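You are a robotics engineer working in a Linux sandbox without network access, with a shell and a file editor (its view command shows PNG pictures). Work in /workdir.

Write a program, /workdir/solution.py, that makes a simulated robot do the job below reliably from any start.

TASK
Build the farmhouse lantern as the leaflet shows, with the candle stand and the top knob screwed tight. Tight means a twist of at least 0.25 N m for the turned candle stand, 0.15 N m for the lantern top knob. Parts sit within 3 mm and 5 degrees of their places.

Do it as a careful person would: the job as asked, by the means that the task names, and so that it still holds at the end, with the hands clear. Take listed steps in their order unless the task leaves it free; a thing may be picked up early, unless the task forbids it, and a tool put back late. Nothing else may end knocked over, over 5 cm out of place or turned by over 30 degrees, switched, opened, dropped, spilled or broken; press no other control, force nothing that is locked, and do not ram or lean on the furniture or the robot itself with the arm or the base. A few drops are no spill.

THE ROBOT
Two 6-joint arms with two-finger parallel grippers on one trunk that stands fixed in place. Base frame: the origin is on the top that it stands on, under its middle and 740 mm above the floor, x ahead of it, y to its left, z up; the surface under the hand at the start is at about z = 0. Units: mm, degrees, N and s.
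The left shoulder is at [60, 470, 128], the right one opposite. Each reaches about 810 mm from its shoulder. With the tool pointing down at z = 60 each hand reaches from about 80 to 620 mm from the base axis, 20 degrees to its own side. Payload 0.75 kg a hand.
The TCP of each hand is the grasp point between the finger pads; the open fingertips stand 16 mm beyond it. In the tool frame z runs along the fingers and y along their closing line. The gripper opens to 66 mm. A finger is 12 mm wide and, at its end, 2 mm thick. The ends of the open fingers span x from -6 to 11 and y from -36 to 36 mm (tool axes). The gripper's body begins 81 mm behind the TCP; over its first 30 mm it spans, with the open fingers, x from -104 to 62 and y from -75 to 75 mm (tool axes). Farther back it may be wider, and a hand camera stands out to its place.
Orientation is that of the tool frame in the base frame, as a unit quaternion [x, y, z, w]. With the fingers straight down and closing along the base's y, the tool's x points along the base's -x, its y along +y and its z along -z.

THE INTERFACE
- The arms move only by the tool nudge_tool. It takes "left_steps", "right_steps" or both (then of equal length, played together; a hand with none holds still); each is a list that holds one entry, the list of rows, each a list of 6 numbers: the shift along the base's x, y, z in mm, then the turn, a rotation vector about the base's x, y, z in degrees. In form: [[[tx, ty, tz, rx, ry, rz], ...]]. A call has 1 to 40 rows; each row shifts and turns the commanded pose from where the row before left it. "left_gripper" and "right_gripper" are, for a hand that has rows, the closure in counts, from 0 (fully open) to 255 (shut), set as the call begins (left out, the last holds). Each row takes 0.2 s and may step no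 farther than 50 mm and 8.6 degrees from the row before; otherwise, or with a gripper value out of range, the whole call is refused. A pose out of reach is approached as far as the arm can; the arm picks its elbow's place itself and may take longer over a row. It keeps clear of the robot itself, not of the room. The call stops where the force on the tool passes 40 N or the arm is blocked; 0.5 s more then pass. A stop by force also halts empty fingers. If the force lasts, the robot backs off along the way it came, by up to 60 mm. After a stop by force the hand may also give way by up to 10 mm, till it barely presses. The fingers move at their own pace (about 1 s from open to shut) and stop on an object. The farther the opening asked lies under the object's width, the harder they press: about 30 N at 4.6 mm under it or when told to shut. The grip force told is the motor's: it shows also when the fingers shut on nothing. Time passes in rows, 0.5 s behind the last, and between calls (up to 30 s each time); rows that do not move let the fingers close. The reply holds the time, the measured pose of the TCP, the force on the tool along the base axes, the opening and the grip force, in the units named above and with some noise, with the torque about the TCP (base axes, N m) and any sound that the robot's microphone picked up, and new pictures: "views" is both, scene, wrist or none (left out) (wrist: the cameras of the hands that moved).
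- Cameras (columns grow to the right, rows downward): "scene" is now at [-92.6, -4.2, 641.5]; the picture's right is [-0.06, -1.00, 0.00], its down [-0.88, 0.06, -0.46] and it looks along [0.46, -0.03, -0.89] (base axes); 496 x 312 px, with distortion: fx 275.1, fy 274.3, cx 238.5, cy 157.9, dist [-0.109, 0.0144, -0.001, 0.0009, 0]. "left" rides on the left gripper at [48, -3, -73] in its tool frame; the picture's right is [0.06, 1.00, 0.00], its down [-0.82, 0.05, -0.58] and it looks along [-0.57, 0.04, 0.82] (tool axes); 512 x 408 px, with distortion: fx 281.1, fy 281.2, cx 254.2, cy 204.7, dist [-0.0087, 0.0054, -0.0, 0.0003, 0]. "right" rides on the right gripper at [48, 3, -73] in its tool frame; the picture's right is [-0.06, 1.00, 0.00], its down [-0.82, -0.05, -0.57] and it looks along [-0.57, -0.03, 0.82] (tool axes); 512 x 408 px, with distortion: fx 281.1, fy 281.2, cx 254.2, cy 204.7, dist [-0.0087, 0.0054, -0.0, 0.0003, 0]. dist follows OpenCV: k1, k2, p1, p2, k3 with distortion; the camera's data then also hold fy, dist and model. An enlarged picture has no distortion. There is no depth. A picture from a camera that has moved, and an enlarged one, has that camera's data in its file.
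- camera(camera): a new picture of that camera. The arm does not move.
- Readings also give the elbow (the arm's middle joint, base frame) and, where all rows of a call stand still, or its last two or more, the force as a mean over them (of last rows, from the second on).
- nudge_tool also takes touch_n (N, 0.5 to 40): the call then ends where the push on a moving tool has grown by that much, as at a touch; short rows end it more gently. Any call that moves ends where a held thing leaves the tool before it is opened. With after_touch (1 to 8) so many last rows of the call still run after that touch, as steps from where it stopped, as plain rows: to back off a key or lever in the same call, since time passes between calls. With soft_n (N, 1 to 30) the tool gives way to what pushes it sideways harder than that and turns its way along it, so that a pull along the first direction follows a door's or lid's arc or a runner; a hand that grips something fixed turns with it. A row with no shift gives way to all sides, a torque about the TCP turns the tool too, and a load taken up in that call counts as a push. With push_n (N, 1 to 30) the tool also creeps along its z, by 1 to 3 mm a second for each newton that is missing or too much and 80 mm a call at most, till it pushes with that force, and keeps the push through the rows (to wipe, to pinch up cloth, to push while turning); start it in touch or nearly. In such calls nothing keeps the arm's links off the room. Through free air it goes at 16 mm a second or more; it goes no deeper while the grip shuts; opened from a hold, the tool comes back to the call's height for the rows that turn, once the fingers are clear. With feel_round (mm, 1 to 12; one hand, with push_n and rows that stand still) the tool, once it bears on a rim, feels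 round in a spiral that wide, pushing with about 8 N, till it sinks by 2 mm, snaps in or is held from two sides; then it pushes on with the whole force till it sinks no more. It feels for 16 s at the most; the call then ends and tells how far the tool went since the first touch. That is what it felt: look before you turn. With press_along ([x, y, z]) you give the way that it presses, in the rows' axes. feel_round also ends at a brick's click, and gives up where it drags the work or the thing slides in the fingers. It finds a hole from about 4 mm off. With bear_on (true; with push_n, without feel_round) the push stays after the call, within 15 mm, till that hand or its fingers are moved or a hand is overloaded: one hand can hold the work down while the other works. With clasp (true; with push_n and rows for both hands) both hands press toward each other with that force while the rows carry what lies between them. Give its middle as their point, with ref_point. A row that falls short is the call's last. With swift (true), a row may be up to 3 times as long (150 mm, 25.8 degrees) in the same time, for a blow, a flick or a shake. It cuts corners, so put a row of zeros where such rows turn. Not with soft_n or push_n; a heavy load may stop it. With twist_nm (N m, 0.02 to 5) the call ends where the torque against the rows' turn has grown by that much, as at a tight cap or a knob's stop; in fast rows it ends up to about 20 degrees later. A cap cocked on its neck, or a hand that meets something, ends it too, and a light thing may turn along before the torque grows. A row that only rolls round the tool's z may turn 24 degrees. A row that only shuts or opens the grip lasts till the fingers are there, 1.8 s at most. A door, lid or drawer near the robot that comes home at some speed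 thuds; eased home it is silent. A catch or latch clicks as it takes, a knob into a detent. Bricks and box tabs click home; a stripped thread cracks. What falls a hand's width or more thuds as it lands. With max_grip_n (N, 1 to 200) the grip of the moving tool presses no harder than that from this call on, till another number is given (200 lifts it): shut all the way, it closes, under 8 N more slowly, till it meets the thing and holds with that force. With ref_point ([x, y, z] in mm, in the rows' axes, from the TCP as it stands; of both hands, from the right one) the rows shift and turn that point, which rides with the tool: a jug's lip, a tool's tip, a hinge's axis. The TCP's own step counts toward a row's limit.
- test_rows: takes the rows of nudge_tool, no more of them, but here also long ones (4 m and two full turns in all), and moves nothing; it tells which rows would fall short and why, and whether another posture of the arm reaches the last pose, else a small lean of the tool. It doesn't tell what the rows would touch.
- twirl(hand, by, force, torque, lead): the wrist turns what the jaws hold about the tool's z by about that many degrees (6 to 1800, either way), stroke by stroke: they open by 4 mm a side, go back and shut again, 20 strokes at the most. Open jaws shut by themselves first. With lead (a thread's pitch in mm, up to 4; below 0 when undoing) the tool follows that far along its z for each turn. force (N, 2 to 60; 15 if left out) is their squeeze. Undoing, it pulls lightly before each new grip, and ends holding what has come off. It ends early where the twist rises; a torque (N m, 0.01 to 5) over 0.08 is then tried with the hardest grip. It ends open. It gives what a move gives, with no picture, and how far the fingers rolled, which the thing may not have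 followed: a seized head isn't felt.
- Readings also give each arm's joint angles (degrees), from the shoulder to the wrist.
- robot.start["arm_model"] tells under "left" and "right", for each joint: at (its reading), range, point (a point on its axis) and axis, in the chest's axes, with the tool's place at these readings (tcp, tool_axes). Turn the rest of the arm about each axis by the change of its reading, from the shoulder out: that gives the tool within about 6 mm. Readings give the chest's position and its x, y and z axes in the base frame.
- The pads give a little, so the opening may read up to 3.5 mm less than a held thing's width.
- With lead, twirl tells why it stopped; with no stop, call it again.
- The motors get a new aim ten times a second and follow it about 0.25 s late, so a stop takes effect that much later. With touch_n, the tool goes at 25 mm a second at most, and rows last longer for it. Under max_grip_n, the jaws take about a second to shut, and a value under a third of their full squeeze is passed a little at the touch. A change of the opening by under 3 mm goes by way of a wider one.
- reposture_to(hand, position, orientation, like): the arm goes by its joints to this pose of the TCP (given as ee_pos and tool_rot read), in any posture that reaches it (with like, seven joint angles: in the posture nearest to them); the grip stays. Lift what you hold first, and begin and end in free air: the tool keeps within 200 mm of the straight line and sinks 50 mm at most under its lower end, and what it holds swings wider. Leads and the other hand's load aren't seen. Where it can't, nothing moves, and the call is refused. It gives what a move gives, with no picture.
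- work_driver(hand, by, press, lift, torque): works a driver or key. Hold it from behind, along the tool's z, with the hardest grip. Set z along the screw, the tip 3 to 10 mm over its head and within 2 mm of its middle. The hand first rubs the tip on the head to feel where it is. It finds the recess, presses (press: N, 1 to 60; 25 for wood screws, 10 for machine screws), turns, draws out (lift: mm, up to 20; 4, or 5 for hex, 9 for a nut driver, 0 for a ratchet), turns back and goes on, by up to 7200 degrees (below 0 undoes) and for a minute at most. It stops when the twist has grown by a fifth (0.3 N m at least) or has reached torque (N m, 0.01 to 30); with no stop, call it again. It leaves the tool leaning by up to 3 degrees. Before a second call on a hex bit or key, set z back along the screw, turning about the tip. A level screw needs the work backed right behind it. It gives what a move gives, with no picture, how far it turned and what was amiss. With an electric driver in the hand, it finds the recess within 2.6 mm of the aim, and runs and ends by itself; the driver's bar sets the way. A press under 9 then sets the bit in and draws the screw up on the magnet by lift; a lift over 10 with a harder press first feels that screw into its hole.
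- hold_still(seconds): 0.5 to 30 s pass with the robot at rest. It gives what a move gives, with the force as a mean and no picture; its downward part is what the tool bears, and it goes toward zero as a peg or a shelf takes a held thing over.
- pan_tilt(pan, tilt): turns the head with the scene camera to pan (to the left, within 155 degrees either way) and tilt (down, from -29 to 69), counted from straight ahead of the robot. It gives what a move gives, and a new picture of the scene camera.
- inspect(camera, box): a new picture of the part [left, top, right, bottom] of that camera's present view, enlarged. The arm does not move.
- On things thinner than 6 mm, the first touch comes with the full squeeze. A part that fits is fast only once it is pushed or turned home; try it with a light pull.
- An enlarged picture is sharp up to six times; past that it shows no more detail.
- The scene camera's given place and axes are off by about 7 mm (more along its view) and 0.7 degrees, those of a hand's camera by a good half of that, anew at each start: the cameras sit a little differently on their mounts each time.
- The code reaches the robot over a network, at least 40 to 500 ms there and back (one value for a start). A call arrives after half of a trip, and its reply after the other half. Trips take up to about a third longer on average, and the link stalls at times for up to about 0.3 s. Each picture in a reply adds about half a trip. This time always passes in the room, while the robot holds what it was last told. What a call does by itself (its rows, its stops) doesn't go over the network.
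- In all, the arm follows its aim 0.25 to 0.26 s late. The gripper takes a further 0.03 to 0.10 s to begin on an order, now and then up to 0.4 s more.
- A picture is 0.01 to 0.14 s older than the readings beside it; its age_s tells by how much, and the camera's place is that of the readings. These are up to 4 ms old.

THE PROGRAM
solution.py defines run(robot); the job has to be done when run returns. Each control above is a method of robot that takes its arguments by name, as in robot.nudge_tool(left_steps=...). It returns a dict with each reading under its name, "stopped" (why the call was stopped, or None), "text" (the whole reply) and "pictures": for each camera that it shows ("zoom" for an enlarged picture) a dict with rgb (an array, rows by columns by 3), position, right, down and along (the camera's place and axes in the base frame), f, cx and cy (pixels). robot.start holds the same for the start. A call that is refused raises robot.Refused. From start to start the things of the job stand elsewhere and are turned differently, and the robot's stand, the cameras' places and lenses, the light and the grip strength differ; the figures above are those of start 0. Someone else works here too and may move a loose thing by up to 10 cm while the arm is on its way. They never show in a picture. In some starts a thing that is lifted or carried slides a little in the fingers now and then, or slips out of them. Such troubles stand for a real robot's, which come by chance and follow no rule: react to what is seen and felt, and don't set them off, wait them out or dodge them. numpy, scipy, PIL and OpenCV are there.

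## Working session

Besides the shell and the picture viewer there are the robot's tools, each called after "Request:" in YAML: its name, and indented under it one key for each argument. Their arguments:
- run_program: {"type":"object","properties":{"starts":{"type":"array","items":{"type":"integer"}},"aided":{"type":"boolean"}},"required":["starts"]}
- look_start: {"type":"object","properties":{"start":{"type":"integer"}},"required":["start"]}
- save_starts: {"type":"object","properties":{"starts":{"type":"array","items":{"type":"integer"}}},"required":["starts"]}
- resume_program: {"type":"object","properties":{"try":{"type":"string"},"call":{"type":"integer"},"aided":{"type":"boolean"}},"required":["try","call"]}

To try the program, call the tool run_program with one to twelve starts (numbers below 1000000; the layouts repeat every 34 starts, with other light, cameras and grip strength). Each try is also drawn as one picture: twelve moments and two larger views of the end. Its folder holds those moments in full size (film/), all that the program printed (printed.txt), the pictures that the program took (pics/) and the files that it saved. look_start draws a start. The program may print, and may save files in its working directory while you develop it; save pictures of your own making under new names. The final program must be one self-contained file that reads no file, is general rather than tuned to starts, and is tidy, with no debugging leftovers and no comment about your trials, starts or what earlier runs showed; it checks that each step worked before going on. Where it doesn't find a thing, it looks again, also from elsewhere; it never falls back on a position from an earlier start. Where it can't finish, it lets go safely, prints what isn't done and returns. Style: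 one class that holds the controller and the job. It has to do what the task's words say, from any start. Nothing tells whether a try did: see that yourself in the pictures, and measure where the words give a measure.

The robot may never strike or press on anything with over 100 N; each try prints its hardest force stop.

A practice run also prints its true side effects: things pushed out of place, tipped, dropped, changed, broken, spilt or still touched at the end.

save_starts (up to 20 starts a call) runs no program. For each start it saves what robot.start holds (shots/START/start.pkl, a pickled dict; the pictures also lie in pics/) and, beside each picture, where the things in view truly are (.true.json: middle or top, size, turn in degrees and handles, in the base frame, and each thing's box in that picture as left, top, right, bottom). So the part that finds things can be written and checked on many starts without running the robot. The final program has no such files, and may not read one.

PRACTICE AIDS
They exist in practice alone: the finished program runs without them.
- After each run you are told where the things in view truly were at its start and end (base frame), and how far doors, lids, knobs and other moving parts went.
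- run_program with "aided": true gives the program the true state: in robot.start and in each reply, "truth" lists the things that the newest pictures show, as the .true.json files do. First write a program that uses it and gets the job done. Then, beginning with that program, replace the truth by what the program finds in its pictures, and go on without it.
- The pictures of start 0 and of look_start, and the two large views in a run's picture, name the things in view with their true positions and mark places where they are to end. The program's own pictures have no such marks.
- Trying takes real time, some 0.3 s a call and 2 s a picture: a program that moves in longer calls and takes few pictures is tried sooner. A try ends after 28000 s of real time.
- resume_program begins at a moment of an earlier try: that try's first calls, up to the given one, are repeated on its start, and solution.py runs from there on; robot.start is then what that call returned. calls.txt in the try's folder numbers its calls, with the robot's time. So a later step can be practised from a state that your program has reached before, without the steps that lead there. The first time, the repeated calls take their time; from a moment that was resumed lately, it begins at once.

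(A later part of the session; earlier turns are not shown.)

```bash
cd /workdir && cat src/e_job.py
```

```text
# ---------------------------------------------------------------- the job

PAD = np.array([3.5, 0, 10.0])  # the place between the fingertips at which parts are held
LYING = np.array([[0.0, 0, 1], [-1, 0, 0], [0, -1, 0]])
TABLE = (0, 700, -660, 700)
FIXED = 0.01
ON_TABLE = [30, 30, FIXED, FIXED, FIXED, 10]
SCENE_SPREAD = [7, 7, 15, 0.7, 0.7, 0.7]
HAND_SPREAD = [2, 2, 2, 0.3, 0.3, 0.3]
# log red / green, log green / blue and log brightness, less those of the lantern's floor; then how far they may be off
TINTS = {"votive": (-0.19, -0.12, 0.59, 0.09), "block": (-0.04, -0.03, -0.13, 0.12), "roof": (-0.28, -0.29, 0.49, 0.12),
         "ring": (-0.3, 0.08, 0.0, 0.22), "bead": (-0.1, 0.03, 0.38, 0.09), "stand": (-0.24, -0.24, 0.63, 0.1),
         "knob": (-0.24, -0.23, 0.6, 0.09), "rib": (-0.24, -0.24, 0.8, 0.15)}


# For each part: what its place is reckoned from and how high over that it sits; the height and the width at which
# it is held; how high over its seat it enters its guide, and how high it has to be to pass over everything.
Part = collections.namedtuple("Part", "support seat grip width entry clear")
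PARTS = {"dish": Part("floor", FLOOR_TOP, 11, 3, 14, 14), "stand": Part("floor", FLOOR_TOP + 3.5, 47, 58, 10.5, 13),
         "votive": Part("stand", 40, 31, 34, 14, 14), "chimney": Part("stand", 47.3, 46, 49, 7, 50),
         "rib": Part("floor", FLOOR_TOP - 23, None, 12.4, 23, 23), "block": Part("floor", 193.3, 11, 58, 13, 13),
         "roof": Part("block", 19, 12.5, 24, 49, 49), "ring": Part("block", 22, 9, 55, 15, 46),
         "bead": Part("block", 37, 11, 25, 31, 31), "knob": Part("block", 57, 24, 31, 11, 11)}
STEPS = ["dish", "stand", "votive", "chimney", "rib", "rib", "rib", "rib", "block", "roof", "ring", "bead", "knob"]
SEARCH_ORDER = ["rib", "stand", "roof", "block", "votive", "dish", "chimney", "ring", "knob", "bead"]
# For the screwed parts: the twist that ends a stroke, and how hard to press down so that the floor withstands it.
SCREWS = {"stand": (0.3, 11.0), "knob": (0.2, 4.0)}
THREAD = 5.5  # how high over its seat a screwed part rests before it is turned
# How far a part may be off in the fingers: across its axis, along their closing line and along its axis.
IN_HAND = [3, 0.4, 3, 2, 5, FIXED]
STEADY = [0.3, 0.3, 0.3, 2, 0.3, FIXED]
WOBBLE = {"floor": [1, 1, FIXED, FIXED, FIXED, 0.5], "rib": [0.2, 0.2, 0.3, 1, 1, 1], "block": [2, 2, 0.7, 0.7, 0.7, 1.5]}
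STANDOFF = 70  # how far back along its fingers a hand waits and looks


@functools.lru_cache(maxsize=None)
def grasps(name):
    """The hand's poses on a part, in its frame: [like grasps, kinds], and what speaks against each kind."""
    if name == "rib":
        heights, tilts, sides = np.array(list(itertools.product((42, 50, 60, 72, 90, 110), range(40, 131, 10), (0, 1)))).T
        slopes = np.degrees(np.arctan(np.interp(heights, np.convolve(RIB_HEIGHTS, [0.5, 0.5], "valid"),
                                                np.diff(RIB_MIDDLES) / np.diff(RIB_HEIGHTS))))
        points = np.c_[np.interp(heights, RIB_HEIGHTS, RIB_MIDDLES), 0 * heights, heights]
        axes = rot_y(slopes) @ tool(90 + 180 * sides, tilts)
        axes = np.concatenate([axes, axes @ rot_z(180)])
        poses = frame(np.tile(points, (2, 1)), axes) @ frame(-PAD)
        return poses[None], np.tile(((heights - 42) / 25) ** 2, 2)
    tilts = np.arange(-30, 81, 10)
    poses = frame(PARTS[name].grip * UP, tool(0, tilts))
    drawbacks = ((tilts - 25) / 35) ** 2
    if name == "dish":
        poses = np.concatenate([frame([0, 44.5 * side, PARTS[name].grip], tool(0, tilts)) for side in (1, -1)])
        drawbacks = np.tile(drawbacks, 2)
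    turns = turned(range(0, 360, 90 if name == "block" else 15))
    return turns[:, None] @ poses @ frame(-PAD), drawbacks


def turned(angles):
    return frame(rotation=rot_z(np.array(angles, float)))


def opening_for(name, spare):
    return min(PARTS[name].width + 2 * spare, 66)


def closure(opening):
    return int(np.clip(255 - opening * 255 / 66, 0, 255))


def swung(pose, axis, angles):
    """A pose, or a stack of them, turned by each of the angles about an upright axis through a point."""
    turns = frame(axis) @ turned(angles) @ frame(-axis)
    return turns.reshape((-1,) + (1,) * (pose.ndim - 2) + (4, 4)) @ pose


class Mishap(Exception):
    """A step did not go as planned."""


class LanternBuilder:
    """Holds the robot, all that is known of the things on the table, and the steps of the job."""

    def __init__(self, robot):
        self.robot = robot
        self.left, self.right = self.arms = [Arm(name, robot.start) for name in ("left", "right")]
        self.scene = self.scene_lens = self.floor = self.berth = None
        self.fixtures = [Node("pole", frame(), SHAPES["pole"])]
        self.fixtures += [Node("plinth", frame(arm.shoulder * [1, 1, 0]), SHAPES["plinth"]) for arm in self.arms]
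        self.loose, self.built, self.tight, self.casts = [], [], [], {}
        self.random = np.random.default_rng(0)

    @property
    def bodies(self):
        return self.fixtures + self.loose + self.built

    @property
    def screens(self):
        """All that may stand in the way of a camera."""
        return self.bodies + [link for arm in self.arms for link in (arm.hand, arm.forearm)]

    @property
    def trays(self):
        return [body for body in self.fixtures if body.name == "tray"]

    @property
    def ribs(self):
        return [body for body in self.built if body.name == "rib"]

    def part(self, name):
        """The part of that name in the lantern, if it is there."""
        return next((body for body in self.built if body.name == name), None)

    # ------------------------------------------------------------ moving

    def call(self, control, **arguments):
        reply = getattr(self.robot, control)(**arguments)
        if "left_ee_pos" in reply:
            for arm in self.arms:
                arm.read(reply)
                if arm.load and (arm.opening < PARTS[arm.load.name].width / 2 or "left the tool" in (reply["stopped"] or "")):
                    body, arm.load, arm.aim = arm.load, None, arm.joints
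                    self.forget(body)
                    raise Mishap(f"the {body.name} slipped out of the fingers")
        return reply

    def drive(self, paths, opening=None, pressing=False, **options):
        """Plays a path of postures for each arm, and learns from where it ends, unless it is pressing on something."""
        rows = {arm: arm.rows(path) for arm, path in paths.items()}
        count = max(map(len, rows.values()))
        rows = np.array([np.vstack([own, np.zeros((count - len(own), 6))]) for own in rows.values()])
        shares = np.maximum(np.linalg.norm(rows[..., :3], axis=2) / 49, np.linalg.norm(rows[..., 3:], axis=2) / 8.5)
        shares = shares.max(axis=0).astype(int) + 1
        rows = np.repeat(rows / shares[:, None], shares, axis=1)
        if opening is not None:
            options.update({f"{arm.name}_gripper": closure(opening) for arm in paths})
        for first in range(0, rows.shape[1], 40):
            steps = {f"{arm.name}_steps": [own[first:first + 40].tolist()] for arm, own in zip(paths, rows)}
            stopped = self.call("nudge_tool", **steps, **options)["stopped"]
            if stopped:
                break
        for arm, path in paths.items():
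            trust = 1 if stopped else 0 if pressing else 1 if np.abs(path[-1] - arm.aim).max() > 4 else 0.55
            arm.aim = path[-1] + trust * (arm.joints - path[-1])
        return stopped

    def glide(self, arm, pose, speed=0.6, **options):
        """Moves the hand straight to a pose."""
        corners = arm.line(arm.pose_at(arm.aim), pose)
        if not np.isfinite(corners).all() or np.abs(np.diff(corners, axis=0)).max() > 45:
            raise Mishap(f"the {arm.name} hand cannot go straight there")
        return self.drive({arm: arm.paced(corners, speed)}, **options)

    def retreat(self, arm, shift):
        """Shifts the hand that far, or as much of the way as the arm can follow."""
        for share in (1, 0.7, 0.4, 0.2):
            goal = shifted(arm.hand.pose, share * shift)
            if arm.strain(arm.line(arm.hand.pose, goal)).max() < arm.strain(arm.joints) + 8:
                break
        self.glide(arm, goal)

    def settle(self, arm, pose, within, point=PAD):
        """Brings the hand to a pose in free air, and corrects till a point that rides on it is within (mm)."""
        for _ in range(4):
            if self.glide(arm, pose):
                raise Mishap(f"the {arm.name} hand met something")
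            miss = apply(arm.hand.pose, point) - apply(pose, point)
            if np.linalg.norm(miss * [1, 1, 0.5]) < within:
                break

    def grip(self, arm, opening):
        """Sets the fingers and waits till they are there. As they open, the arm ceases to press."""
        rows = np.zeros((int(abs(arm.opening - opening) / 14) + 3, 6))
        if opening:
            rows[:2] = step_between(*arm.links(np.array([arm.aim, arm.joints]))[2]) / 2
            arm.aim = arm.joints
        self.call("nudge_tool", **{f"{arm.name}_steps": [rows.tolist()], f"{arm.name}_gripper": closure(opening)})

    def gaps(self, arm, joints, opening, carrying=False, close=(), without=(), ground=TRAY_BED):
        """The narrowest gap between the arm and anything else at each posture.

        Gaps to the close bodies, whose places are known well, count sixfold, and so does then that to the ground."""
        points, spare = arm.body_points(joints, opening, carrying)
        gaps = np.minimum((points[..., 2] - ground - spare).min(axis=1) * (6 if close else 1), SIGHT)
        low, high = points.min(axis=1), points.max(axis=1)
        for body in self.bodies:
            if body is arm.load or body in without:
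                continue
            corners = apply(body.pose, body.shape.corners)
            start, end = corners.min(axis=0) - 2 * SIGHT, corners.max(axis=0) + 2 * SIGHT
            near = np.flatnonzero(((high > start) & (low < end)).all(axis=1) & (gaps > 0))
            posture, point = np.nonzero(((points[near] > start) & (points[near] < end)).all(axis=2))
            if len(point):
                distances = body.shape.distance(apply(inverse(body.pose), points[near[posture], point]))
                np.minimum.at(gaps, near[posture], (distances - spare[point]) * (6 if body in close else 1))
        return gaps

    def costs(self, arm, stages, opening, **room):
        """How good each of a stack of manoeuvres is; stages holds a stack of poses for each of their stages."""
        joints = arm.joints_for(np.array(stages))
        costs = arm.strain(joints).max(axis=0)
        costs[np.abs(np.diff(joints, axis=0)).max(axis=(0, -1), initial=0) > 70] = np.inf
        gaps = np.full(costs.shape, float(SIGHT))
        for stage in joints:
            left = np.flatnonzero(np.isfinite(costs) & (gaps > 1))
            for part in np.array_split(left, len(left) // 200 + 1):
                if len(part):
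                    gaps.flat[part] = np.minimum(gaps.flat[part], self.gaps(arm, stage.reshape(-1, 6)[part], opening, **room))
        return np.where(gaps > 1, costs + (np.maximum(12 - gaps, 0) / 5) ** 2, np.inf)

    def route(self, arm, goal, opening):
        """Corners of a free way from the present posture to the goal, by way of other postures where needed."""
        ends = np.array([arm.aim, goal])
        end_gaps, end_places = self.gaps(arm, ends, opening, True), arm.pose_at(ends)[:, :3, 3]

        def free(start, end):
            joints = np.linspace(start, end, int(np.abs(end - start).max() / 2) + 2)
            away = np.linalg.norm(arm.pose_at(joints)[:, None, :3, 3] - end_places, axis=2)
            needed = np.minimum((np.minimum(end_gaps, 8) - 2 + 0.12 * away).min(axis=1), 20)
            return (self.gaps(arm, joints, opening, True) >= needed).all()

        if free(*ends):
            return ends
        exits = arm.joints_for(np.concatenate([shifted(backed(arm.pose_at(ends), back), rise * UP)
                                               for back in (0, 30, 70, 130) for rise in (0, 40, 100, 200) if back + rise]))
        exits = np.vstack([exits[arm.strain(exits) < 12], arm.home])
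        exits = exits[self.gaps(arm, exits, opening, True) > end_gaps.min()]
        for spread in (0.5, 1.0, 1.5):
            between = ends[0] + self.random.random((120, 1)) * (ends[1] - ends[0]) - [0, 15 * spread, 0, 0, 0, 0]
            between += self.random.normal(size=(120, 6)) * [20, 20, 20, 20, 20, 15] * spread
            between = between[arm.strain(between) < 6]
            nodes = np.vstack([ends, exits, between[self.gaps(arm, between, opening, True) > 22]])
            lengths = np.linalg.norm((nodes[:, None] - nodes) * [1.5, 1.5, 1.2, 0.6, 0.6, 0.4], axis=2) + 10
            tested = np.zeros(lengths.shape, bool)
            for _ in range(250):
                previous, way = dijkstra(lengths, indices=1, return_predecessors=True)[1], [0]
                while way[-1] != 1 and previous[way[-1]] >= 0:
                    way.append(previous[way[-1]])
                for a, b in zip(way, way[1:]):
                    if not tested[a, b] and not free(nodes[a], nodes[b]):
                        lengths[a, b] = lengths[b, a] = 0
                        break
                    tested[a, b] = tested[b, a] = True
                else:
                    if way[-1] == 1:
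                        return nodes[way]
                    break
        raise Mishap(f"no free way for the {arm.name} arm")

    def travel(self, arm, goal, opening=None):
        """Takes an arm to a posture, clear of everything, and sets its fingers there. The other arm makes room first."""
        other = self.arms[arm is self.left]
        if goal is not arm.home and np.abs(other.joints - other.home).max() > 10:
            self.travel(other, other.home)
        if self.drive({arm: arm.paced(self.route(arm, goal, arm.opening), 0.8 if arm.load else 1.0)}):
            raise Mishap(f"the {arm.name} arm met something on its way")
        if opening and abs(opening - arm.opening) > 1.5:
            self.drive({arm: [arm.aim] * int(abs(opening - arm.opening) / 14 + 1)}, opening)

    # ------------------------------------------------------------ looking

    def picture(self, camera, points, margin=12.0):
        """An enlarged view of those of the points that the camera can see."""
        wide = {arm.camera: arm.lens for arm in self.arms}.get(camera, self.scene_lens)
        size, local = np.array(wide["rgb"].shape[1::-1]), apply(inverse(camera.pose), points)
        depth = np.maximum(local[:, 2:], 20)
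        slopes = np.clip(local[:, :2] / depth, -1.1, 1.1)
        squared = (slopes ** 2).sum(axis=1, keepdims=True)
        pixels = slopes * (1 + wide["dist"][0] * squared + wide["dist"][1] * squared ** 2) * wide["f"] + [wide["cx"], wide["cy"]]
        spare = margin * wide["f"] / depth
        low, high = np.clip((pixels - spare).min(axis=0), 0, size), np.clip((pixels + spare).max(axis=0), 0, size)
        half = size / 2 * max(((high - low) / size).max(), 1 / 6)
        middle = np.clip((low + high) / 2, half, size - half)
        reply = self.call("inspect", camera=camera.name, box=np.r_[middle - half, middle + half].round(1).tolist())
        return View(reply["pictures"]["zoom"], camera)

    def picture_of(self, camera, bodies, margin=12.0):
        return self.picture(camera, np.vstack([apply(body.pose, body.shape.corners) for body in bodies]), margin)

    def fit(self, pairs, free, **options):
        return fit(pairs, free, self.screens, **options)

    def fit_anew(self, pairs, node, spread, reach=0.0, tries=10):
        return fit_anew(pairs, node, np.array(spread), self.screens, reach, tries)

    def tiles(self):
        boxes = [[left, top, left + 145, top + 91] for top in (30, 105, 180) for left in (0, 117, 234, 351)]
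        return [self.call("inspect", camera="scene", box=tile)["pictures"]["zoom"] for tile in boxes]

    def ground(self, place):
        """The height of what a thing at this place stands on."""
        inside = [(np.abs(apply(inverse(tray.pose), place)[:2]) < [150, 130]).all() for tray in self.trays]
        return TRAY_BED if any(inside) else 0.0

    def likeness(self, outline):
        """How well a fitted outline and the colour within it match the body, from 0 to about 0.4."""
        view, body = outline.view, outline.body
        score = outline.strength * min(1.0, len(outline.points) / 30)
        if body.name in TINTS and view.camera.name in self.casts:
            *tint, leeway = TINTS[body.name]
            off = np.linalg.norm((view.tint(body) - self.casts[view.camera.name] - tint) * [1, 1, 0.3])
            score *= 1.2 / (1 + (off / leeway / (1 if view.camera.name == "scene" else 2)) ** 4)
        return score

    def crowded(self, body):
        """Whether the body would stand where something else is."""
        points = apply(body.pose, body.shape.middle + (body.shape.cloud - body.shape.middle) * 0.5)
        points = np.vstack([points, points * [1, 1, 0] + 9 * UP])
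        return any(other.shape.distance(apply(inverse(other.pose), points)).min() < -1
                   for other in self.bodies)

    def find(self, name, view, rests, area, spacing, rough=None, widths=(2.5, 1.2, 0.6)):
        """The likeliest place of a thing that lies on the table or in a tray, and its likeness."""
        best = (0.0, None)
        for pose in spot(rough or view, SHAPES[name], rests, area, spacing, 20 if name in ("knob", "bead") else 6):
            body = Node(name, pose, SHAPES[name])
            if not rough:
                middle = apply(pose, body.shape.middle)
                body.pose = shifted(pose, (view.camera.place - middle) * self.ground(middle) / (view.camera.place - middle)[2])
            likeness = self.likeness(fit([(view, body)], {body: ON_TABLE}, widths=widths)[0])
            if likeness > best[0] and (rough or not self.crowded(body)):
                best = (likeness, body)
        return best

    def overview(self):
        """A fine and a rough view of the whole table from above."""
        tiles = self.tiles()
        return overhead(tiles, self.scene), overhead(tiles, self.scene, 260.0)

    def survey(self):
        """Finds everything on the table, and with it the true place of the scene camera."""
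        self.drive({arm: arm.paced([arm.aim, arm.home], 1.0) for arm in self.arms}, 66)
        self.scene_lens = self.call("pan_tilt", pan=0, tilt=58)["pictures"]["scene"]
        self.scene = Node("scene", camera_pose(self.scene_lens))
        view, rough = self.overview()
        pose = spot(rough, SHAPES["floor"], turned(range(0, 90, 5)), (60, 540, -240, 300), 160, 1)[0]
        self.floor = Node("floor", pose, SHAPES["floor"])
        free = {self.scene: SCENE_SPREAD, self.floor: ON_TABLE}
        if fit([(view, self.floor)], free, widths=(5, 2.5, 1.2, 0.6))[0].support < 0.6:
            raise Mishap("the lantern floor was not found")
        self.built = [self.floor]
        self.casts["scene"] = view.tint(self.floor)
        for body in self.fixtures[1:] + [self.floor]:
            rough.blank(body)
        for name, rests, area, spacing, least in (
                ("leaflet", turned(range(-12, 13, 4)), (460, 620, -200, 280), 80, 0.25),
                ("tray", turned(np.arange(-15, 16, 2.5)), (220, 460, 180, 500), 160, 0.2),
                ("tray", turned(np.arange(-15, 16, 2.5)), (220, 460, -480, -160), 160, 0.2)):
            likeness, body = self.find(name, view, rests, area, spacing, rough, (6, 3, 1.5))
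            if likeness > least:
                self.fixtures.append(body)
        self.find_loose(view, ["rib"])
        known = [self.floor] + self.trays + self.loose
        free = {self.scene: SCENE_SPREAD, **{body: ON_TABLE for body in known}}
        fit([(view, body) for body in known], free, widths=(3, 2, 1.2, 0.6, 0.35))
        self.find_loose(view, SEARCH_ORDER)

    def count(self, name):
        return sum(body.name == name for body in self.bodies)

    def forget(self, body):
        for group in (self.loose, self.built):
            if body in group:
                group.remove(body)

    def find_loose(self, view, names):
        """Searches the table for those of the named parts whose places are not known."""
        for body in self.bodies:
            if body.name not in ("tray", "pole"):
                view.blank(body)
        for name in names:
            for _ in range(STEPS.count(name) - self.count(name)):
                if name == "rib":
                    search = shifted(turned(range(-12, 13, 2)) @ frame(rotation=LYING), 8 * UP), (120, 360, 100, 580), 120
                else:
                    search = (turned(np.arange(0, 90, 7.5)), TABLE, 140) if name == "block" else (turned([0]), TABLE, 70)
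                likeness, body = self.find(name, view, *search)
                if likeness > (0.25 if name in ("rib", "stand", "roof", "block") else 0.12):
                    self.loose.append(body)
                    view.blank(body)

    def resurvey(self):
        """Looks whether the loose parts still are where they were, and searches for those that are not."""
        self.look_at_floor()
        view = self.overview()[0]
        for body in list(self.loose):
            trial = Node(body.name, body.pose, body.shape)
            outline = fit([(view, trial)], {trial: ON_TABLE}, reach=10, widths=(1.2, 0.6))[0]
            if self.likeness(outline) < 0.15 or np.linalg.norm(trial.place - body.place) > 6:
                self.forget(body)
        self.find_loose(view, SEARCH_ORDER)

    def measure_floor(self, view, reach):
        """Fits the floor, with all that stands on it, and tells how well that matches the view."""
        self.fit([(view, self.floor)], {self.floor: ON_TABLE}, reach=reach, widths=(2.5, 1.2))
        plain = [body for body in self.built if body.name in ("floor", "stand")]
        return agreement(self.fit([(view, body) for body in plain], {self.floor: ON_TABLE}, widths=(1.2, 0.6, 0.35)))

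    def look_at_floor(self):
        """Measures the floor anew with the scene camera and tells how far it has moved."""
        before = self.floor.pose
        best = self.measure_floor(self.picture_of(self.scene, [self.floor]), 6), self.floor.pose
        if best[0] < 0.6:
            view, (x, y, _) = self.picture_of(self.scene, [self.floor], 110), before[:3, 3]
            rests = frame(rotation=rot_z(np.arange(-45, 45, 3.0)) @ before[:3, :3])
            self.floor.pose = spot(view, self.floor.shape, rests, (x - 120, x + 120, y - 120, y + 120), 60, 1)[0]
            self.fit([(view, self.floor)], {self.floor: ON_TABLE}, widths=(5, 2.5, 1.2))
            other = self.measure_floor(self.picture_of(self.scene, [self.floor]), 6), self.floor.pose
            best = max(best, other, key=lambda item: item[0])
        if best[0] < 0.4:
            self.floor.pose = before
            raise Mishap("the lantern floor is out of sight")
        self.floor.pose = best[1]
        return np.linalg.norm(self.floor.place - before[:3, 3])

    # ------------------------------------------------------------ calibrating

    def calibrate_cameras(self):
        """Finds where each hand's camera sits from the edges of the fingers in its pictures."""
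        pairs = {arm: [] for arm in self.arms}
        for opening in (66, 20):
            self.drive({arm: [arm.aim] * 4 for arm in self.arms}, opening)
            for arm in self.arms:
                fingers = Node("fingers", np.eye(4), finger_edges(arm.opening), arm.hand)
                pairs[arm].append((self.picture(arm.camera, apply(arm.hand.pose, fingers.shape.lines[:, 1]), 30), fingers))
        for arm in self.arms:
            fit(pairs[arm], {arm.camera: [3, 3, 3, 0.3, 0.3, 0.3]}, reach=9)

    def viewpoints(self, arm, count):
        """Postures, as unlike each other as may be, in which the hand's camera looks at the floor."""
        heading, elevation, roll, distance = np.array(list(itertools.product(
            heading_of(self.floor.place - arm.shoulder) + np.arange(-60, 61, 30), (35, 50, 65, 80),
            (-100, -50, 0, 50, 100), (240, 310)))).T
        axes = tool(heading, 90 - elevation, roll) @ rot_y(25)
        poses = frame(self.floor.place - tool(heading, 90 - elevation)[..., 2] * distance[:, None]
                      - axes @ arm.camera.local[:3, 3], axes)
        joints = arm.joints_for(poses)
        joints = joints[arm.strain(joints) < 2]
        joints = joints[self.gaps(arm, joints, 66) >= SIGHT - 1]
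        chosen = [joints[np.abs(joints - joints.mean(axis=0)).sum(axis=1).argmin()]]
        while len(chosen) < count:
            unlike = np.linalg.norm((joints[:, None] - chosen) * [2, 2, 2, 1, 1, 0.4], axis=2).min(axis=1)
            chosen.append(joints[unlike.argmax()])
        ordered = [chosen.pop(0)]
        while chosen:
            ordered.append(chosen.pop(int(np.abs(np.array(chosen) - ordered[-1]).max(axis=1).argmin())))
        return ordered

    def sight_floor(self, arm):
        """The hand's true pose, from a picture of the floor; None where that does not show it well."""
        view, reckoned = self.picture_of(arm.camera, [self.floor], 45), arm.hand.pose
        best = (0.6, None)
        for angle in (0, 4, -4, 8, -8):
            arm.hand.pose = frame(self.floor.place, rot_z(angle)) @ shifted(reckoned, -self.floor.place)
            free = {arm.hand: [10, 10, 10, 3, 3, 3]}
            self.fit([(view, self.floor)], free, reach=45, widths=(8, 5, 3))
            support = self.fit([(view, self.floor)], free, reach=8)[0].support
            if support > best[0]:
                best = (support, arm.hand.pose)
                self.casts[arm.name] = view.tint(self.floor)
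            if support > 0.72:
                break
        arm.hand.pose = reckoned
        return best[1]

    def solve_errors(self, sightings):
        """Fits the errors of both arms to pairs of readings and true poses."""
        def misses(values):
            terms = [((values.reshape(2, -1) - Arm.ERRORS) / Arm.ERROR_SPREAD).ravel(), (values[12:14] - values[27:29]) * 2]
            for arm, errors in zip(self.arms, values.reshape(2, -1)):
                arm.errors = errors.copy()
                for joints, true in sightings[arm]:
                    floor = frame(apply(inverse(true), self.floor.place))
                    terms.append(step_between(true @ floor, arm.pose_at(joints) @ floor) / [0.7, 0.7, 0.7, 0.25, 0.25, 0.25])
            return np.concatenate(terms)

        result = least_squares(misses, np.r_[self.left.errors, self.right.errors], loss="soft_l1", f_scale=2, diff_step=None)
        return misses(result.x)

    def calibrate_arms(self):
        """Learns how the hands' true poses differ from the readings."""
        sightings = {arm: [] for arm in self.arms}
        for arm in self.arms:
            for _ in range(3):
                sightings[arm] = []
                for joints in self.viewpoints(arm, 7):
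                    self.travel(arm, joints, 66)
                    true = self.sight_floor(arm)
                    if true is not None:
                        sightings[arm].append((arm.joints, true))
                        self.solve_errors(sightings)
                self.travel(arm, arm.home)
                if self.look_at_floor() < 1.5 and len(sightings[arm]) >= 5:
                    break
            else:
                raise Mishap(f"the {arm.name} arm could not be calibrated")
        return sightings
```

```bash
cd /workdir && cat src/f_steps.py src/g_top.py
```

```text
    # ------------------------------------------------------------ picking up

    def pick_costs(self, arm, body):
        """The cost of each grasp on the body."""
        hands = body.pose @ grasps(body.name)[0]
        costs = self.costs(arm, [hands, backed(hands, 30), backed(hands, STANDOFF)], opening_for(body.name, 9),
                           close=[body] + self.built, ground=self.ground(body.place))
        return costs + arm.strain(arm.joints_for(shifted(hands, 30 * UP))) / 2

    def put_costs(self, arm, body, seat, hands):
        hands = seat @ hands
        return self.costs(arm, [hands, backed(hands, 40), shifted(hands, (PARTS[body.name].clear + 12) * UP)],
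                          opening_for(body.name, 5), close=self.built, without=[body], ground=0)

    def best_carry(self, body, seats):
        """The cheapest way to take a body to one of the seats: cost, arm, grasp and seat."""
        best = (np.inf, None, None, None)
        hands, drawbacks = grasps(body.name)
        for arm in self.arms:
            picks = self.pick_costs(arm, body)
            kinds = np.flatnonzero(np.isfinite(picks).any(axis=0))
            for seat in seats if len(kinds) else ():
                puts = self.put_costs(arm, body, seat.pose, hands[:, kinds])
                costs = (picks.min(axis=0) + drawbacks)[kinds] + 1.5 * puts.min(axis=0)
                kind = kinds[costs.argmin()]
                if costs.min() < best[0]:
                    best = (costs.min(), arm, hands[picks[:, kind].argmin(), kind], seat)
        return best

    def sight_part(self, arm, body, reach, earlier=()):
        """Measures a part from the hand that is about to take it, with any earlier views of it. Returns the view."""
        view, before = self.picture_of(arm.camera, [body], reach + 4), body.pose
        body.pivot = body.shape.middle
        outline = self.fit_anew([(view, body)], body, [reach, reach, 2.5, 0.5, 0.5, 4], reach, 4)[0]
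        if outline.support < 0.35 or (outline.strength < 0.09 and not earlier):
            body.pose = before
            raise Mishap(f"the {body.name} is not where it was")
        view.camera = Node(arm.name, arm.camera.pose)
        if earlier:
            self.fit([(each, body) for each in (view, *earlier)], {body: [2, 2, 2, 0.5, 0.5, 2]}, widths=(1, 0.6, 0.35))
        return view

    def sight_load(self, arm):
        """Looks how the part sits in the fingers. Only a far better match counts as a slip."""
        body, view = arm.load, self.picture_of(arm.camera, [arm.load], 6)
        kept = match(self.fit_anew([(view, body)], body, STEADY, tries=6)), body.local
        if match(self.fit_anew([(view, body)], body, IN_HAND, 3)) < 1.5 * kept[0]:
            body.local = kept[1]

    def take(self, arm, body, grasp, stages=((STANDOFF, 20), (24, 4))):
        """Shuts the fingers on a part. On the way it looks at each stage: from how far back, and how far round."""
        views = []
        self.travel(arm, arm.joints_for(backed(body.pose @ grasp, stages[0][0])), opening_for(body.name, 9))
        for distance, reach in stages:
            if views:
                self.settle(arm, backed(body.pose @ grasp, distance), 2.5)
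            views.append(self.sight_part(arm, body, reach, views))
        self.clasp(arm, body, grasp)

    def clasp(self, arm, body, grasp):
        self.settle(arm, body.pose @ grasp, 1.5)
        self.grip(arm, 0)
        if not PARTS[body.name].width - 6 < arm.opening < PARTS[body.name].width + 3:
            raise Mishap(f"the fingers did not get hold of the {body.name}")

    def hold(self, arm, body, grasp):
        """Notes a part as the hand's load. The pads have centred it and turned it flat to themselves."""
        body.attach(arm.hand)
        along = unit(grasp[2, :3] * [1, 0, 1])
        body.pivot, body.axes = apply(grasp, PAD), np.c_[np.cross([0, 1, 0], along), [0, 1, 0], along]
        drift, body.local = body.drift(inverse(grasp)), inverse(grasp)
        body.nudge(drift * [1, 0, 1, 0, 1, 0])
        self.forget(body)
        self.loose.append(body)
        arm.load = body

    def pick(self, arm, body, grasp):
        arm.bias = np.zeros(6)
        self.take(arm, body, grasp)
        self.hold(arm, body, grasp)
        arm.source = arm.hand.pose
        self.retreat(arm, 70 * UP)
        self.sight_load(arm)

    # ------------------------------------------------------------ putting in place

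    def seats(self, name):
        """The places where a part may go next, each riding on what carries it."""
        part = PARTS[name]
        if name != "rib":
            return [Node(name, frame(part.seat * UP), parent=self.part(part.support))]
        seats = [Node(name, pose @ frame([MORTISE_RADIUS, 0, part.seat]), parent=self.floor)
                 for pose in turned(range(0, 360, 90))]
        return [seat for seat in seats if all(np.linalg.norm(seat.place - rib.place) > 30 for rib in self.ribs)]

    def observe(self, arm, body, spread):
        """Measures the hand and a part against what has been built, with the hand's camera and the scene camera.

        Returns the part's outlines."""
        reckoned, high = arm.hand.pose, self.part("block")
        near = self.picture_of(arm.camera, [body], 8)
        wide = self.picture_of(arm.camera, [high] if high else [self.floor] + self.ribs, 20 if high else 6)
        scene = Node("scene", self.scene.pose)
        far = self.picture(scene, np.vstack([apply(body.pose, body.shape.corners), body.place - 40 * UP]), 25)
        others = [other for other in self.built if other is not body]
        plain = [other for other in others if other.name not in ("dish", "chimney")]
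        free = {arm.hand: HAND_SPREAD, scene: [1, 1, 1, 0.1, 0.1, 0.1]}
        self.fit([(view, other) for view in (wide, far) for other in plain], free, widths=(4, 2.5, 1.2))
        self.fit_anew([(near, body), (far, body)], body, spread, 3)
        free.update({other: WOBBLE[other.name] for other in others if other.name in WOBBLE})
        outlines = self.fit([(view, other) for other in others + [body] for view in (near, wide, far)],
                            {**free, body: spread}, widths=(1.5, 0.8, 0.4))
        arm.bias = arm.bias + step_between(reckoned, arm.hand.pose)
        return outlines[-3:]

    def holding(self, arm, seat, height, offset=(0, 0)):
        """The hand's pose that has its load that high over a seat."""
        return seat.pose @ frame([*offset, height]) @ inverse(arm.load.local)

    def hover(self, arm, seat, height, within, offset=(0, 0)):
        self.settle(arm, self.holding(arm, seat, height, offset), within, arm.load.local[:3, 3])

    def height_over(self, arm, seat):
        self.sight_load(arm)
        return apply(inverse(seat.pose), arm.load.place)[2]

    def lower(self, arm, seat, height, speed, offset):
        """Lowers the load toward that height over its seat, and tells the height that it has reached."""
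        self.glide(arm, self.holding(arm, seat, height, offset), speed, pressing=True)
        return self.height_over(arm, seat)

    def wiggle(self, arm, seat, height, offset):
        """Turns the load to and fro while it is aimed at that height, so that it slides down a chamfer."""
        poses = seat.pose @ frame([*offset, height], rot_z(4 * np.sin(np.arange(1, 17) * np.pi / 4)))
        self.drive({arm: arm.joints_for(poses @ inverse(arm.load.local))}, pressing=True)
        return self.height_over(arm, seat)

    def sink(self, arm, seat, height, enough, speed, offset):
        """Lowers the load, with a wiggle where it stays higher than enough, and tells the height that it has reached."""
        reached = self.lower(arm, seat, height, speed, offset)
        return reached if reached < enough else self.wiggle(arm, seat, height - 2, offset)

    def approach(self, arm, seat):
        """Brings the load over its seat, turned as suits the arm best, and follows the lantern if that has been moved."""
        body = arm.load
        turns = turned(range(0, 360, {"rib": 360, "block": 90}.get(body.name, 10)))
        arm.bias = np.zeros(6)
        for _ in range(4):
            costs = self.put_costs(arm, body, seat.pose, turns @ inverse(body.local))
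            if not np.isfinite(costs).any():
                break
            seat.local = seat.local @ turns[costs.argmin()]
            self.travel(arm, arm.joints_for(self.holding(arm, seat, PARTS[body.name].clear + 12)))
            if self.look_at_floor() < 6:
                self.observe(arm, body, IN_HAND)
                return
        raise Mishap(f"the {body.name} cannot be put in place as it is held")

    def enter(self, arm, seat, rest):
        """Takes the load into its guide and down to the height at which it rests."""
        part = PARTS[arm.load.name]
        depth = min(part.entry - rest + 3, 12)
        inside = part.entry + 1 - 0.6 * depth
        for attempt in range(6):
            offset = level(137 * attempt)[:2] * (attempt > 1) * attempt / 3
            self.hover(arm, seat, part.entry + 5, 2.0)
            if attempt:
                self.look_at_floor()
            self.observe(arm, arm.load, IN_HAND)
            self.hover(arm, seat, part.entry + 3, 1.0, offset)
            if (self.sink(arm, seat, part.entry - depth, inside, 0.06, offset) < inside
                    and self.sink(arm, seat, rest - 5, rest + 2, 0.15, offset) < max(rest + 2, inside - 4)):
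                return
            self.glide(arm, self.holding(arm, seat, part.entry + 5, offset), 0.3)
        raise Mishap(f"the {arm.load.name} does not go in")

    def release(self, arm, body, distance=40):
        arm.load = None
        self.grip(arm, opening_for(body.name, 5))
        self.retreat(arm, -distance * arm.hand.pose[:3, 2])

    def seated(self, arm, body, seat, rest):
        """Whether a part that the hand has let go of sits in its place."""
        spread = [0.2, 0.2, 2, 1, 1, 1] if body.name == "rib" else [1, 1, 2, 2, 2, 1]
        if agreement(self.observe(arm, body, spread)) < 0.35:
            self.forget(body)
            raise Mishap(f"the {body.name} did not stay in its place")
        off = inverse(seat.pose) @ body.pose
        return off[2, 3] < rest + 2.3 and lean_of(off) < 4

    def put(self, arm, seat):
        """Puts the load in its place. Where it stays high, the hand takes it again and works it down."""
        body, rest = arm.load, THREAD * (arm.load.name in SCREWS)
        self.approach(arm, seat)
        self.enter(arm, seat, rest)
        for _ in range(3):
            grasp = inverse(body.local)
            body.attach(seat.parent)
            body.local, body.pivot = shifted(seat.local, rest * UP), 10 * UP
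            self.forget(body)
            self.built.append(body)
            self.release(arm, body)
            if self.seated(arm, body, seat, rest):
                return
            self.clasp(arm, body, grasp)
            self.hold(arm, body, grasp)
            self.wiggle(arm, seat, rest - 10, (0, 0))
        raise Mishap(f"the {body.name} does not go home")

    def set_down(self, arm, hand):
        """Puts the load down on the table with the hand in about that pose."""
        body = arm.load
        corners = apply(hand @ body.local, body.shape.corners)
        hand = shifted(hand, max(self.ground(corners.mean(axis=0)) - corners[:, 2].min(), 0) * UP)
        self.travel(arm, arm.joints_for(shifted(hand, 30 * UP)))
        self.glide(arm, shifted(hand, -2 * UP), 0.3, pressing=True)
        body.attach(None)
        self.release(arm, body)

    # ------------------------------------------------------------ turning

    def swing(self, arm, axis, angle, weight, speed, shift=np.zeros(3), **options):
        """Turns the hand clockwise about an upright axis that rides on it, while it presses down with that force."""
        shares, start = np.linspace(0, 1, int(angle / 5) + 2), arm.pose_at(arm.aim)
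        path = arm.joints_for(shifted(swung(start, apply(start, axis), -angle * shares), shares[:, None] * shift))
        fine = (np.abs(np.diff(path, axis=0, prepend=path[:1])) < 25) & (path > arm.LOW - 4) & (path < arm.HIGH + 4)
        path = path[np.logical_and.accumulate(fine.all(axis=1))]
        if len(path) < 2:
            raise Mishap(f"the {arm.name} hand cannot turn from there")
        path = arm.paced(path, speed)
        return self.drive({arm: np.vstack([path[:1], arm.bearing(path, weight)])}, pressing=True, **options)

    def best_stroke(self, body, wanted):
        """The arm and the grasp that can turn a screwed part farthest toward the wanted angle, and how far that is."""
        hands = frame(PARTS[body.name].grip * UP, tool(0, np.arange(0, 81, 10))) @ frame(-PAD * UP)
        hands = turned(range(0, -360, -10))[:, None] @ hands
        poses, opening = body.pose @ hands, opening_for(body.name, 9)
        best = (-np.inf, None, None, 0)
        for arm in self.arms:
            starts, costs = (self.costs(arm, [poses, backed(poses, 30)], opening, close=self.built, without=ignored)
                             for ignored in ([body], self.built))
            joints = arm.joints_for(poses)
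            smooth = np.abs(np.roll(joints, -1, axis=0) - joints).max(axis=2) < 22
            for first, kind in np.argwhere(starts < 3.5):
                run = np.roll(costs[:, kind], -first)
                count = np.argmin(np.r_[(run[1:] < 3.5) & np.roll(smooth[:, kind], -first)[:-1], False])
                angle = min(10 * count, wanted)
                worth = angle - 10 * (run[:int(angle / 10) + 1].mean() + starts[first, kind]) - 5 * kind
                if count > 3 and worth > best[0]:
                    best = (worth, arm, hands[first, kind], angle)
        if best[1] is None:
            raise Mishap(f"no hand can turn the {body.name}")
        return best[1:]

    def take_to_turn(self, body, wanted):
        """Takes hold of a screwed part. Returns the arm, the part's axis in the hand, and how far the hand can turn."""
        arm, grasp, angle = self.best_stroke(body, wanted)
        seated = body.local
        try:
            self.take(arm, body, grasp, [(30, 5)])
            return arm, apply(inverse(arm.hand.pose), body.place) * [1, 0, 1], angle
        finally:
            body.local = seated

    def stroke(self, body):
        """Turns a screwed part on by one stroke, and tells how far the lantern's floor has turned along."""
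        twist, weight = SCREWS[body.name]
        arm, axis, angle = self.take_to_turn(body, 360)
        before = self.floor.pose
        if self.swing(arm, axis, angle - 12, weight, 1.3, twist_nm=twist):
            self.swing(arm, axis, 15, weight, 0.25)
        self.release(arm, body, 30)
        self.look_at_floor()
        return abs(step_between(before, self.floor.pose)[5])

    def screw(self, body):
        self.berth = self.floor.place
        for _ in range(40):
            if self.stroke(body) > 6:
                body.local = frame(PARTS[body.name].seat * UP)
                self.tight.append(body)
                return
        raise Mishap(f"the {body.name} does not come tight")

    def turn_floor(self, wanted):
        """Turns the lantern clockwise by its candle stand, which that keeps tight."""
        stand = self.part("stand")
        arm, axis, angle = self.take_to_turn(stand, wanted)
        before, shift = arm.hand.pose, np.clip(self.berth - self.floor.place, -15, 15)
        self.swing(arm, axis, angle + 7, 1.0, 0.7, shift)
        self.floor.pose = frame(apply(arm.hand.pose, axis) * [1, 1, 0],
                                rot_z(step_between(before, arm.hand.pose)[5]) @ self.floor.pose[:3, :3])
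        self.release(arm, stand, 45)
        self.look_at_floor()

    def best_turn(self, rib):
        """How far the lantern should be turned clockwise for the rib to go in with ease."""
        own, seats, costs = self.floor.pose, self.seats("rib"), {}
        for angle in range(0, 360, 15):
            if min(costs.values(), default=np.inf) > 2.5 + angle / 90:
                self.floor.pose = swung(own, own[:3, 3], [-angle])[0]
                costs[angle] = self.best_carry(rib, seats)[0] + 2 * (angle > 0) + angle / 90
        self.floor.pose = own
        return min(costs, key=costs.get)

    # ------------------------------------------------------------ the job as a whole

    def undone(self):
        """The steps of the leaflet that are still to do, in their order."""
        done = collections.Counter(body.name for body in self.built if body.name not in SCREWS or body in self.tight)
        return [name for index, name in enumerate(STEPS) if done[name] < STEPS[:index + 1].count(name)]

    def locate(self, name):
        """A loose part of that name; it is searched for where its place is not known."""
        for search in (None, self.resurvey):
            if search:
                search()
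            found = [body for body in self.loose if body.name == name]
            if found:
                return min(found, key=lambda body: body.place[1])
        raise Mishap(f"the {name} was not found")

    def work_on(self, name):
        """Takes a step of the leaflet, or prepares it."""
        if name in SCREWS and self.part(name):
            return self.screw(self.part(name))
        body = self.locate(name)
        self.look_at_floor()
        angle = self.best_turn(body) if name == "rib" else 0
        if angle:
            return self.turn_floor(angle)
        _, arm, grasp, seat = self.best_carry(body, self.seats(name))
        if arm is None:
            raise Mishap(f"no hand can take the {name} to its place")
        self.pick(arm, body, grasp)
        return self.put(arm, seat)

    def clear_hands(self):
        """Sets down what a hand holds, and takes both arms out of the way."""
        for arm in self.arms:
            if arm.load:
                self.retreat(arm, 50 * UP)
                self.set_down(arm, arm.source)
            elif np.abs(arm.joints - arm.home).max() > 10:
                self.grip(arm, min(arm.opening + 12, 66))
                self.retreat(arm, -50 * arm.hand.pose[:3, 2])
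        for arm in self.arms:
            if np.abs(arm.joints - arm.home).max() > 10:
                self.travel(arm, arm.home)

    def assemble(self):
        rounds, troubled = collections.Counter(), False
        while steps := self.undone():
            rounds[len(steps)] += 1
            try:
                if troubled:
                    self.clear_hands()
                    self.resurvey()
                troubled = False
                self.work_on(steps[0])
            except Mishap:
                troubled = True
                if rounds[len(steps)] > 8:
                    raise

    def prepare(self):
        self.survey()
        self.calibrate_cameras()
        self.calibrate_arms()
```

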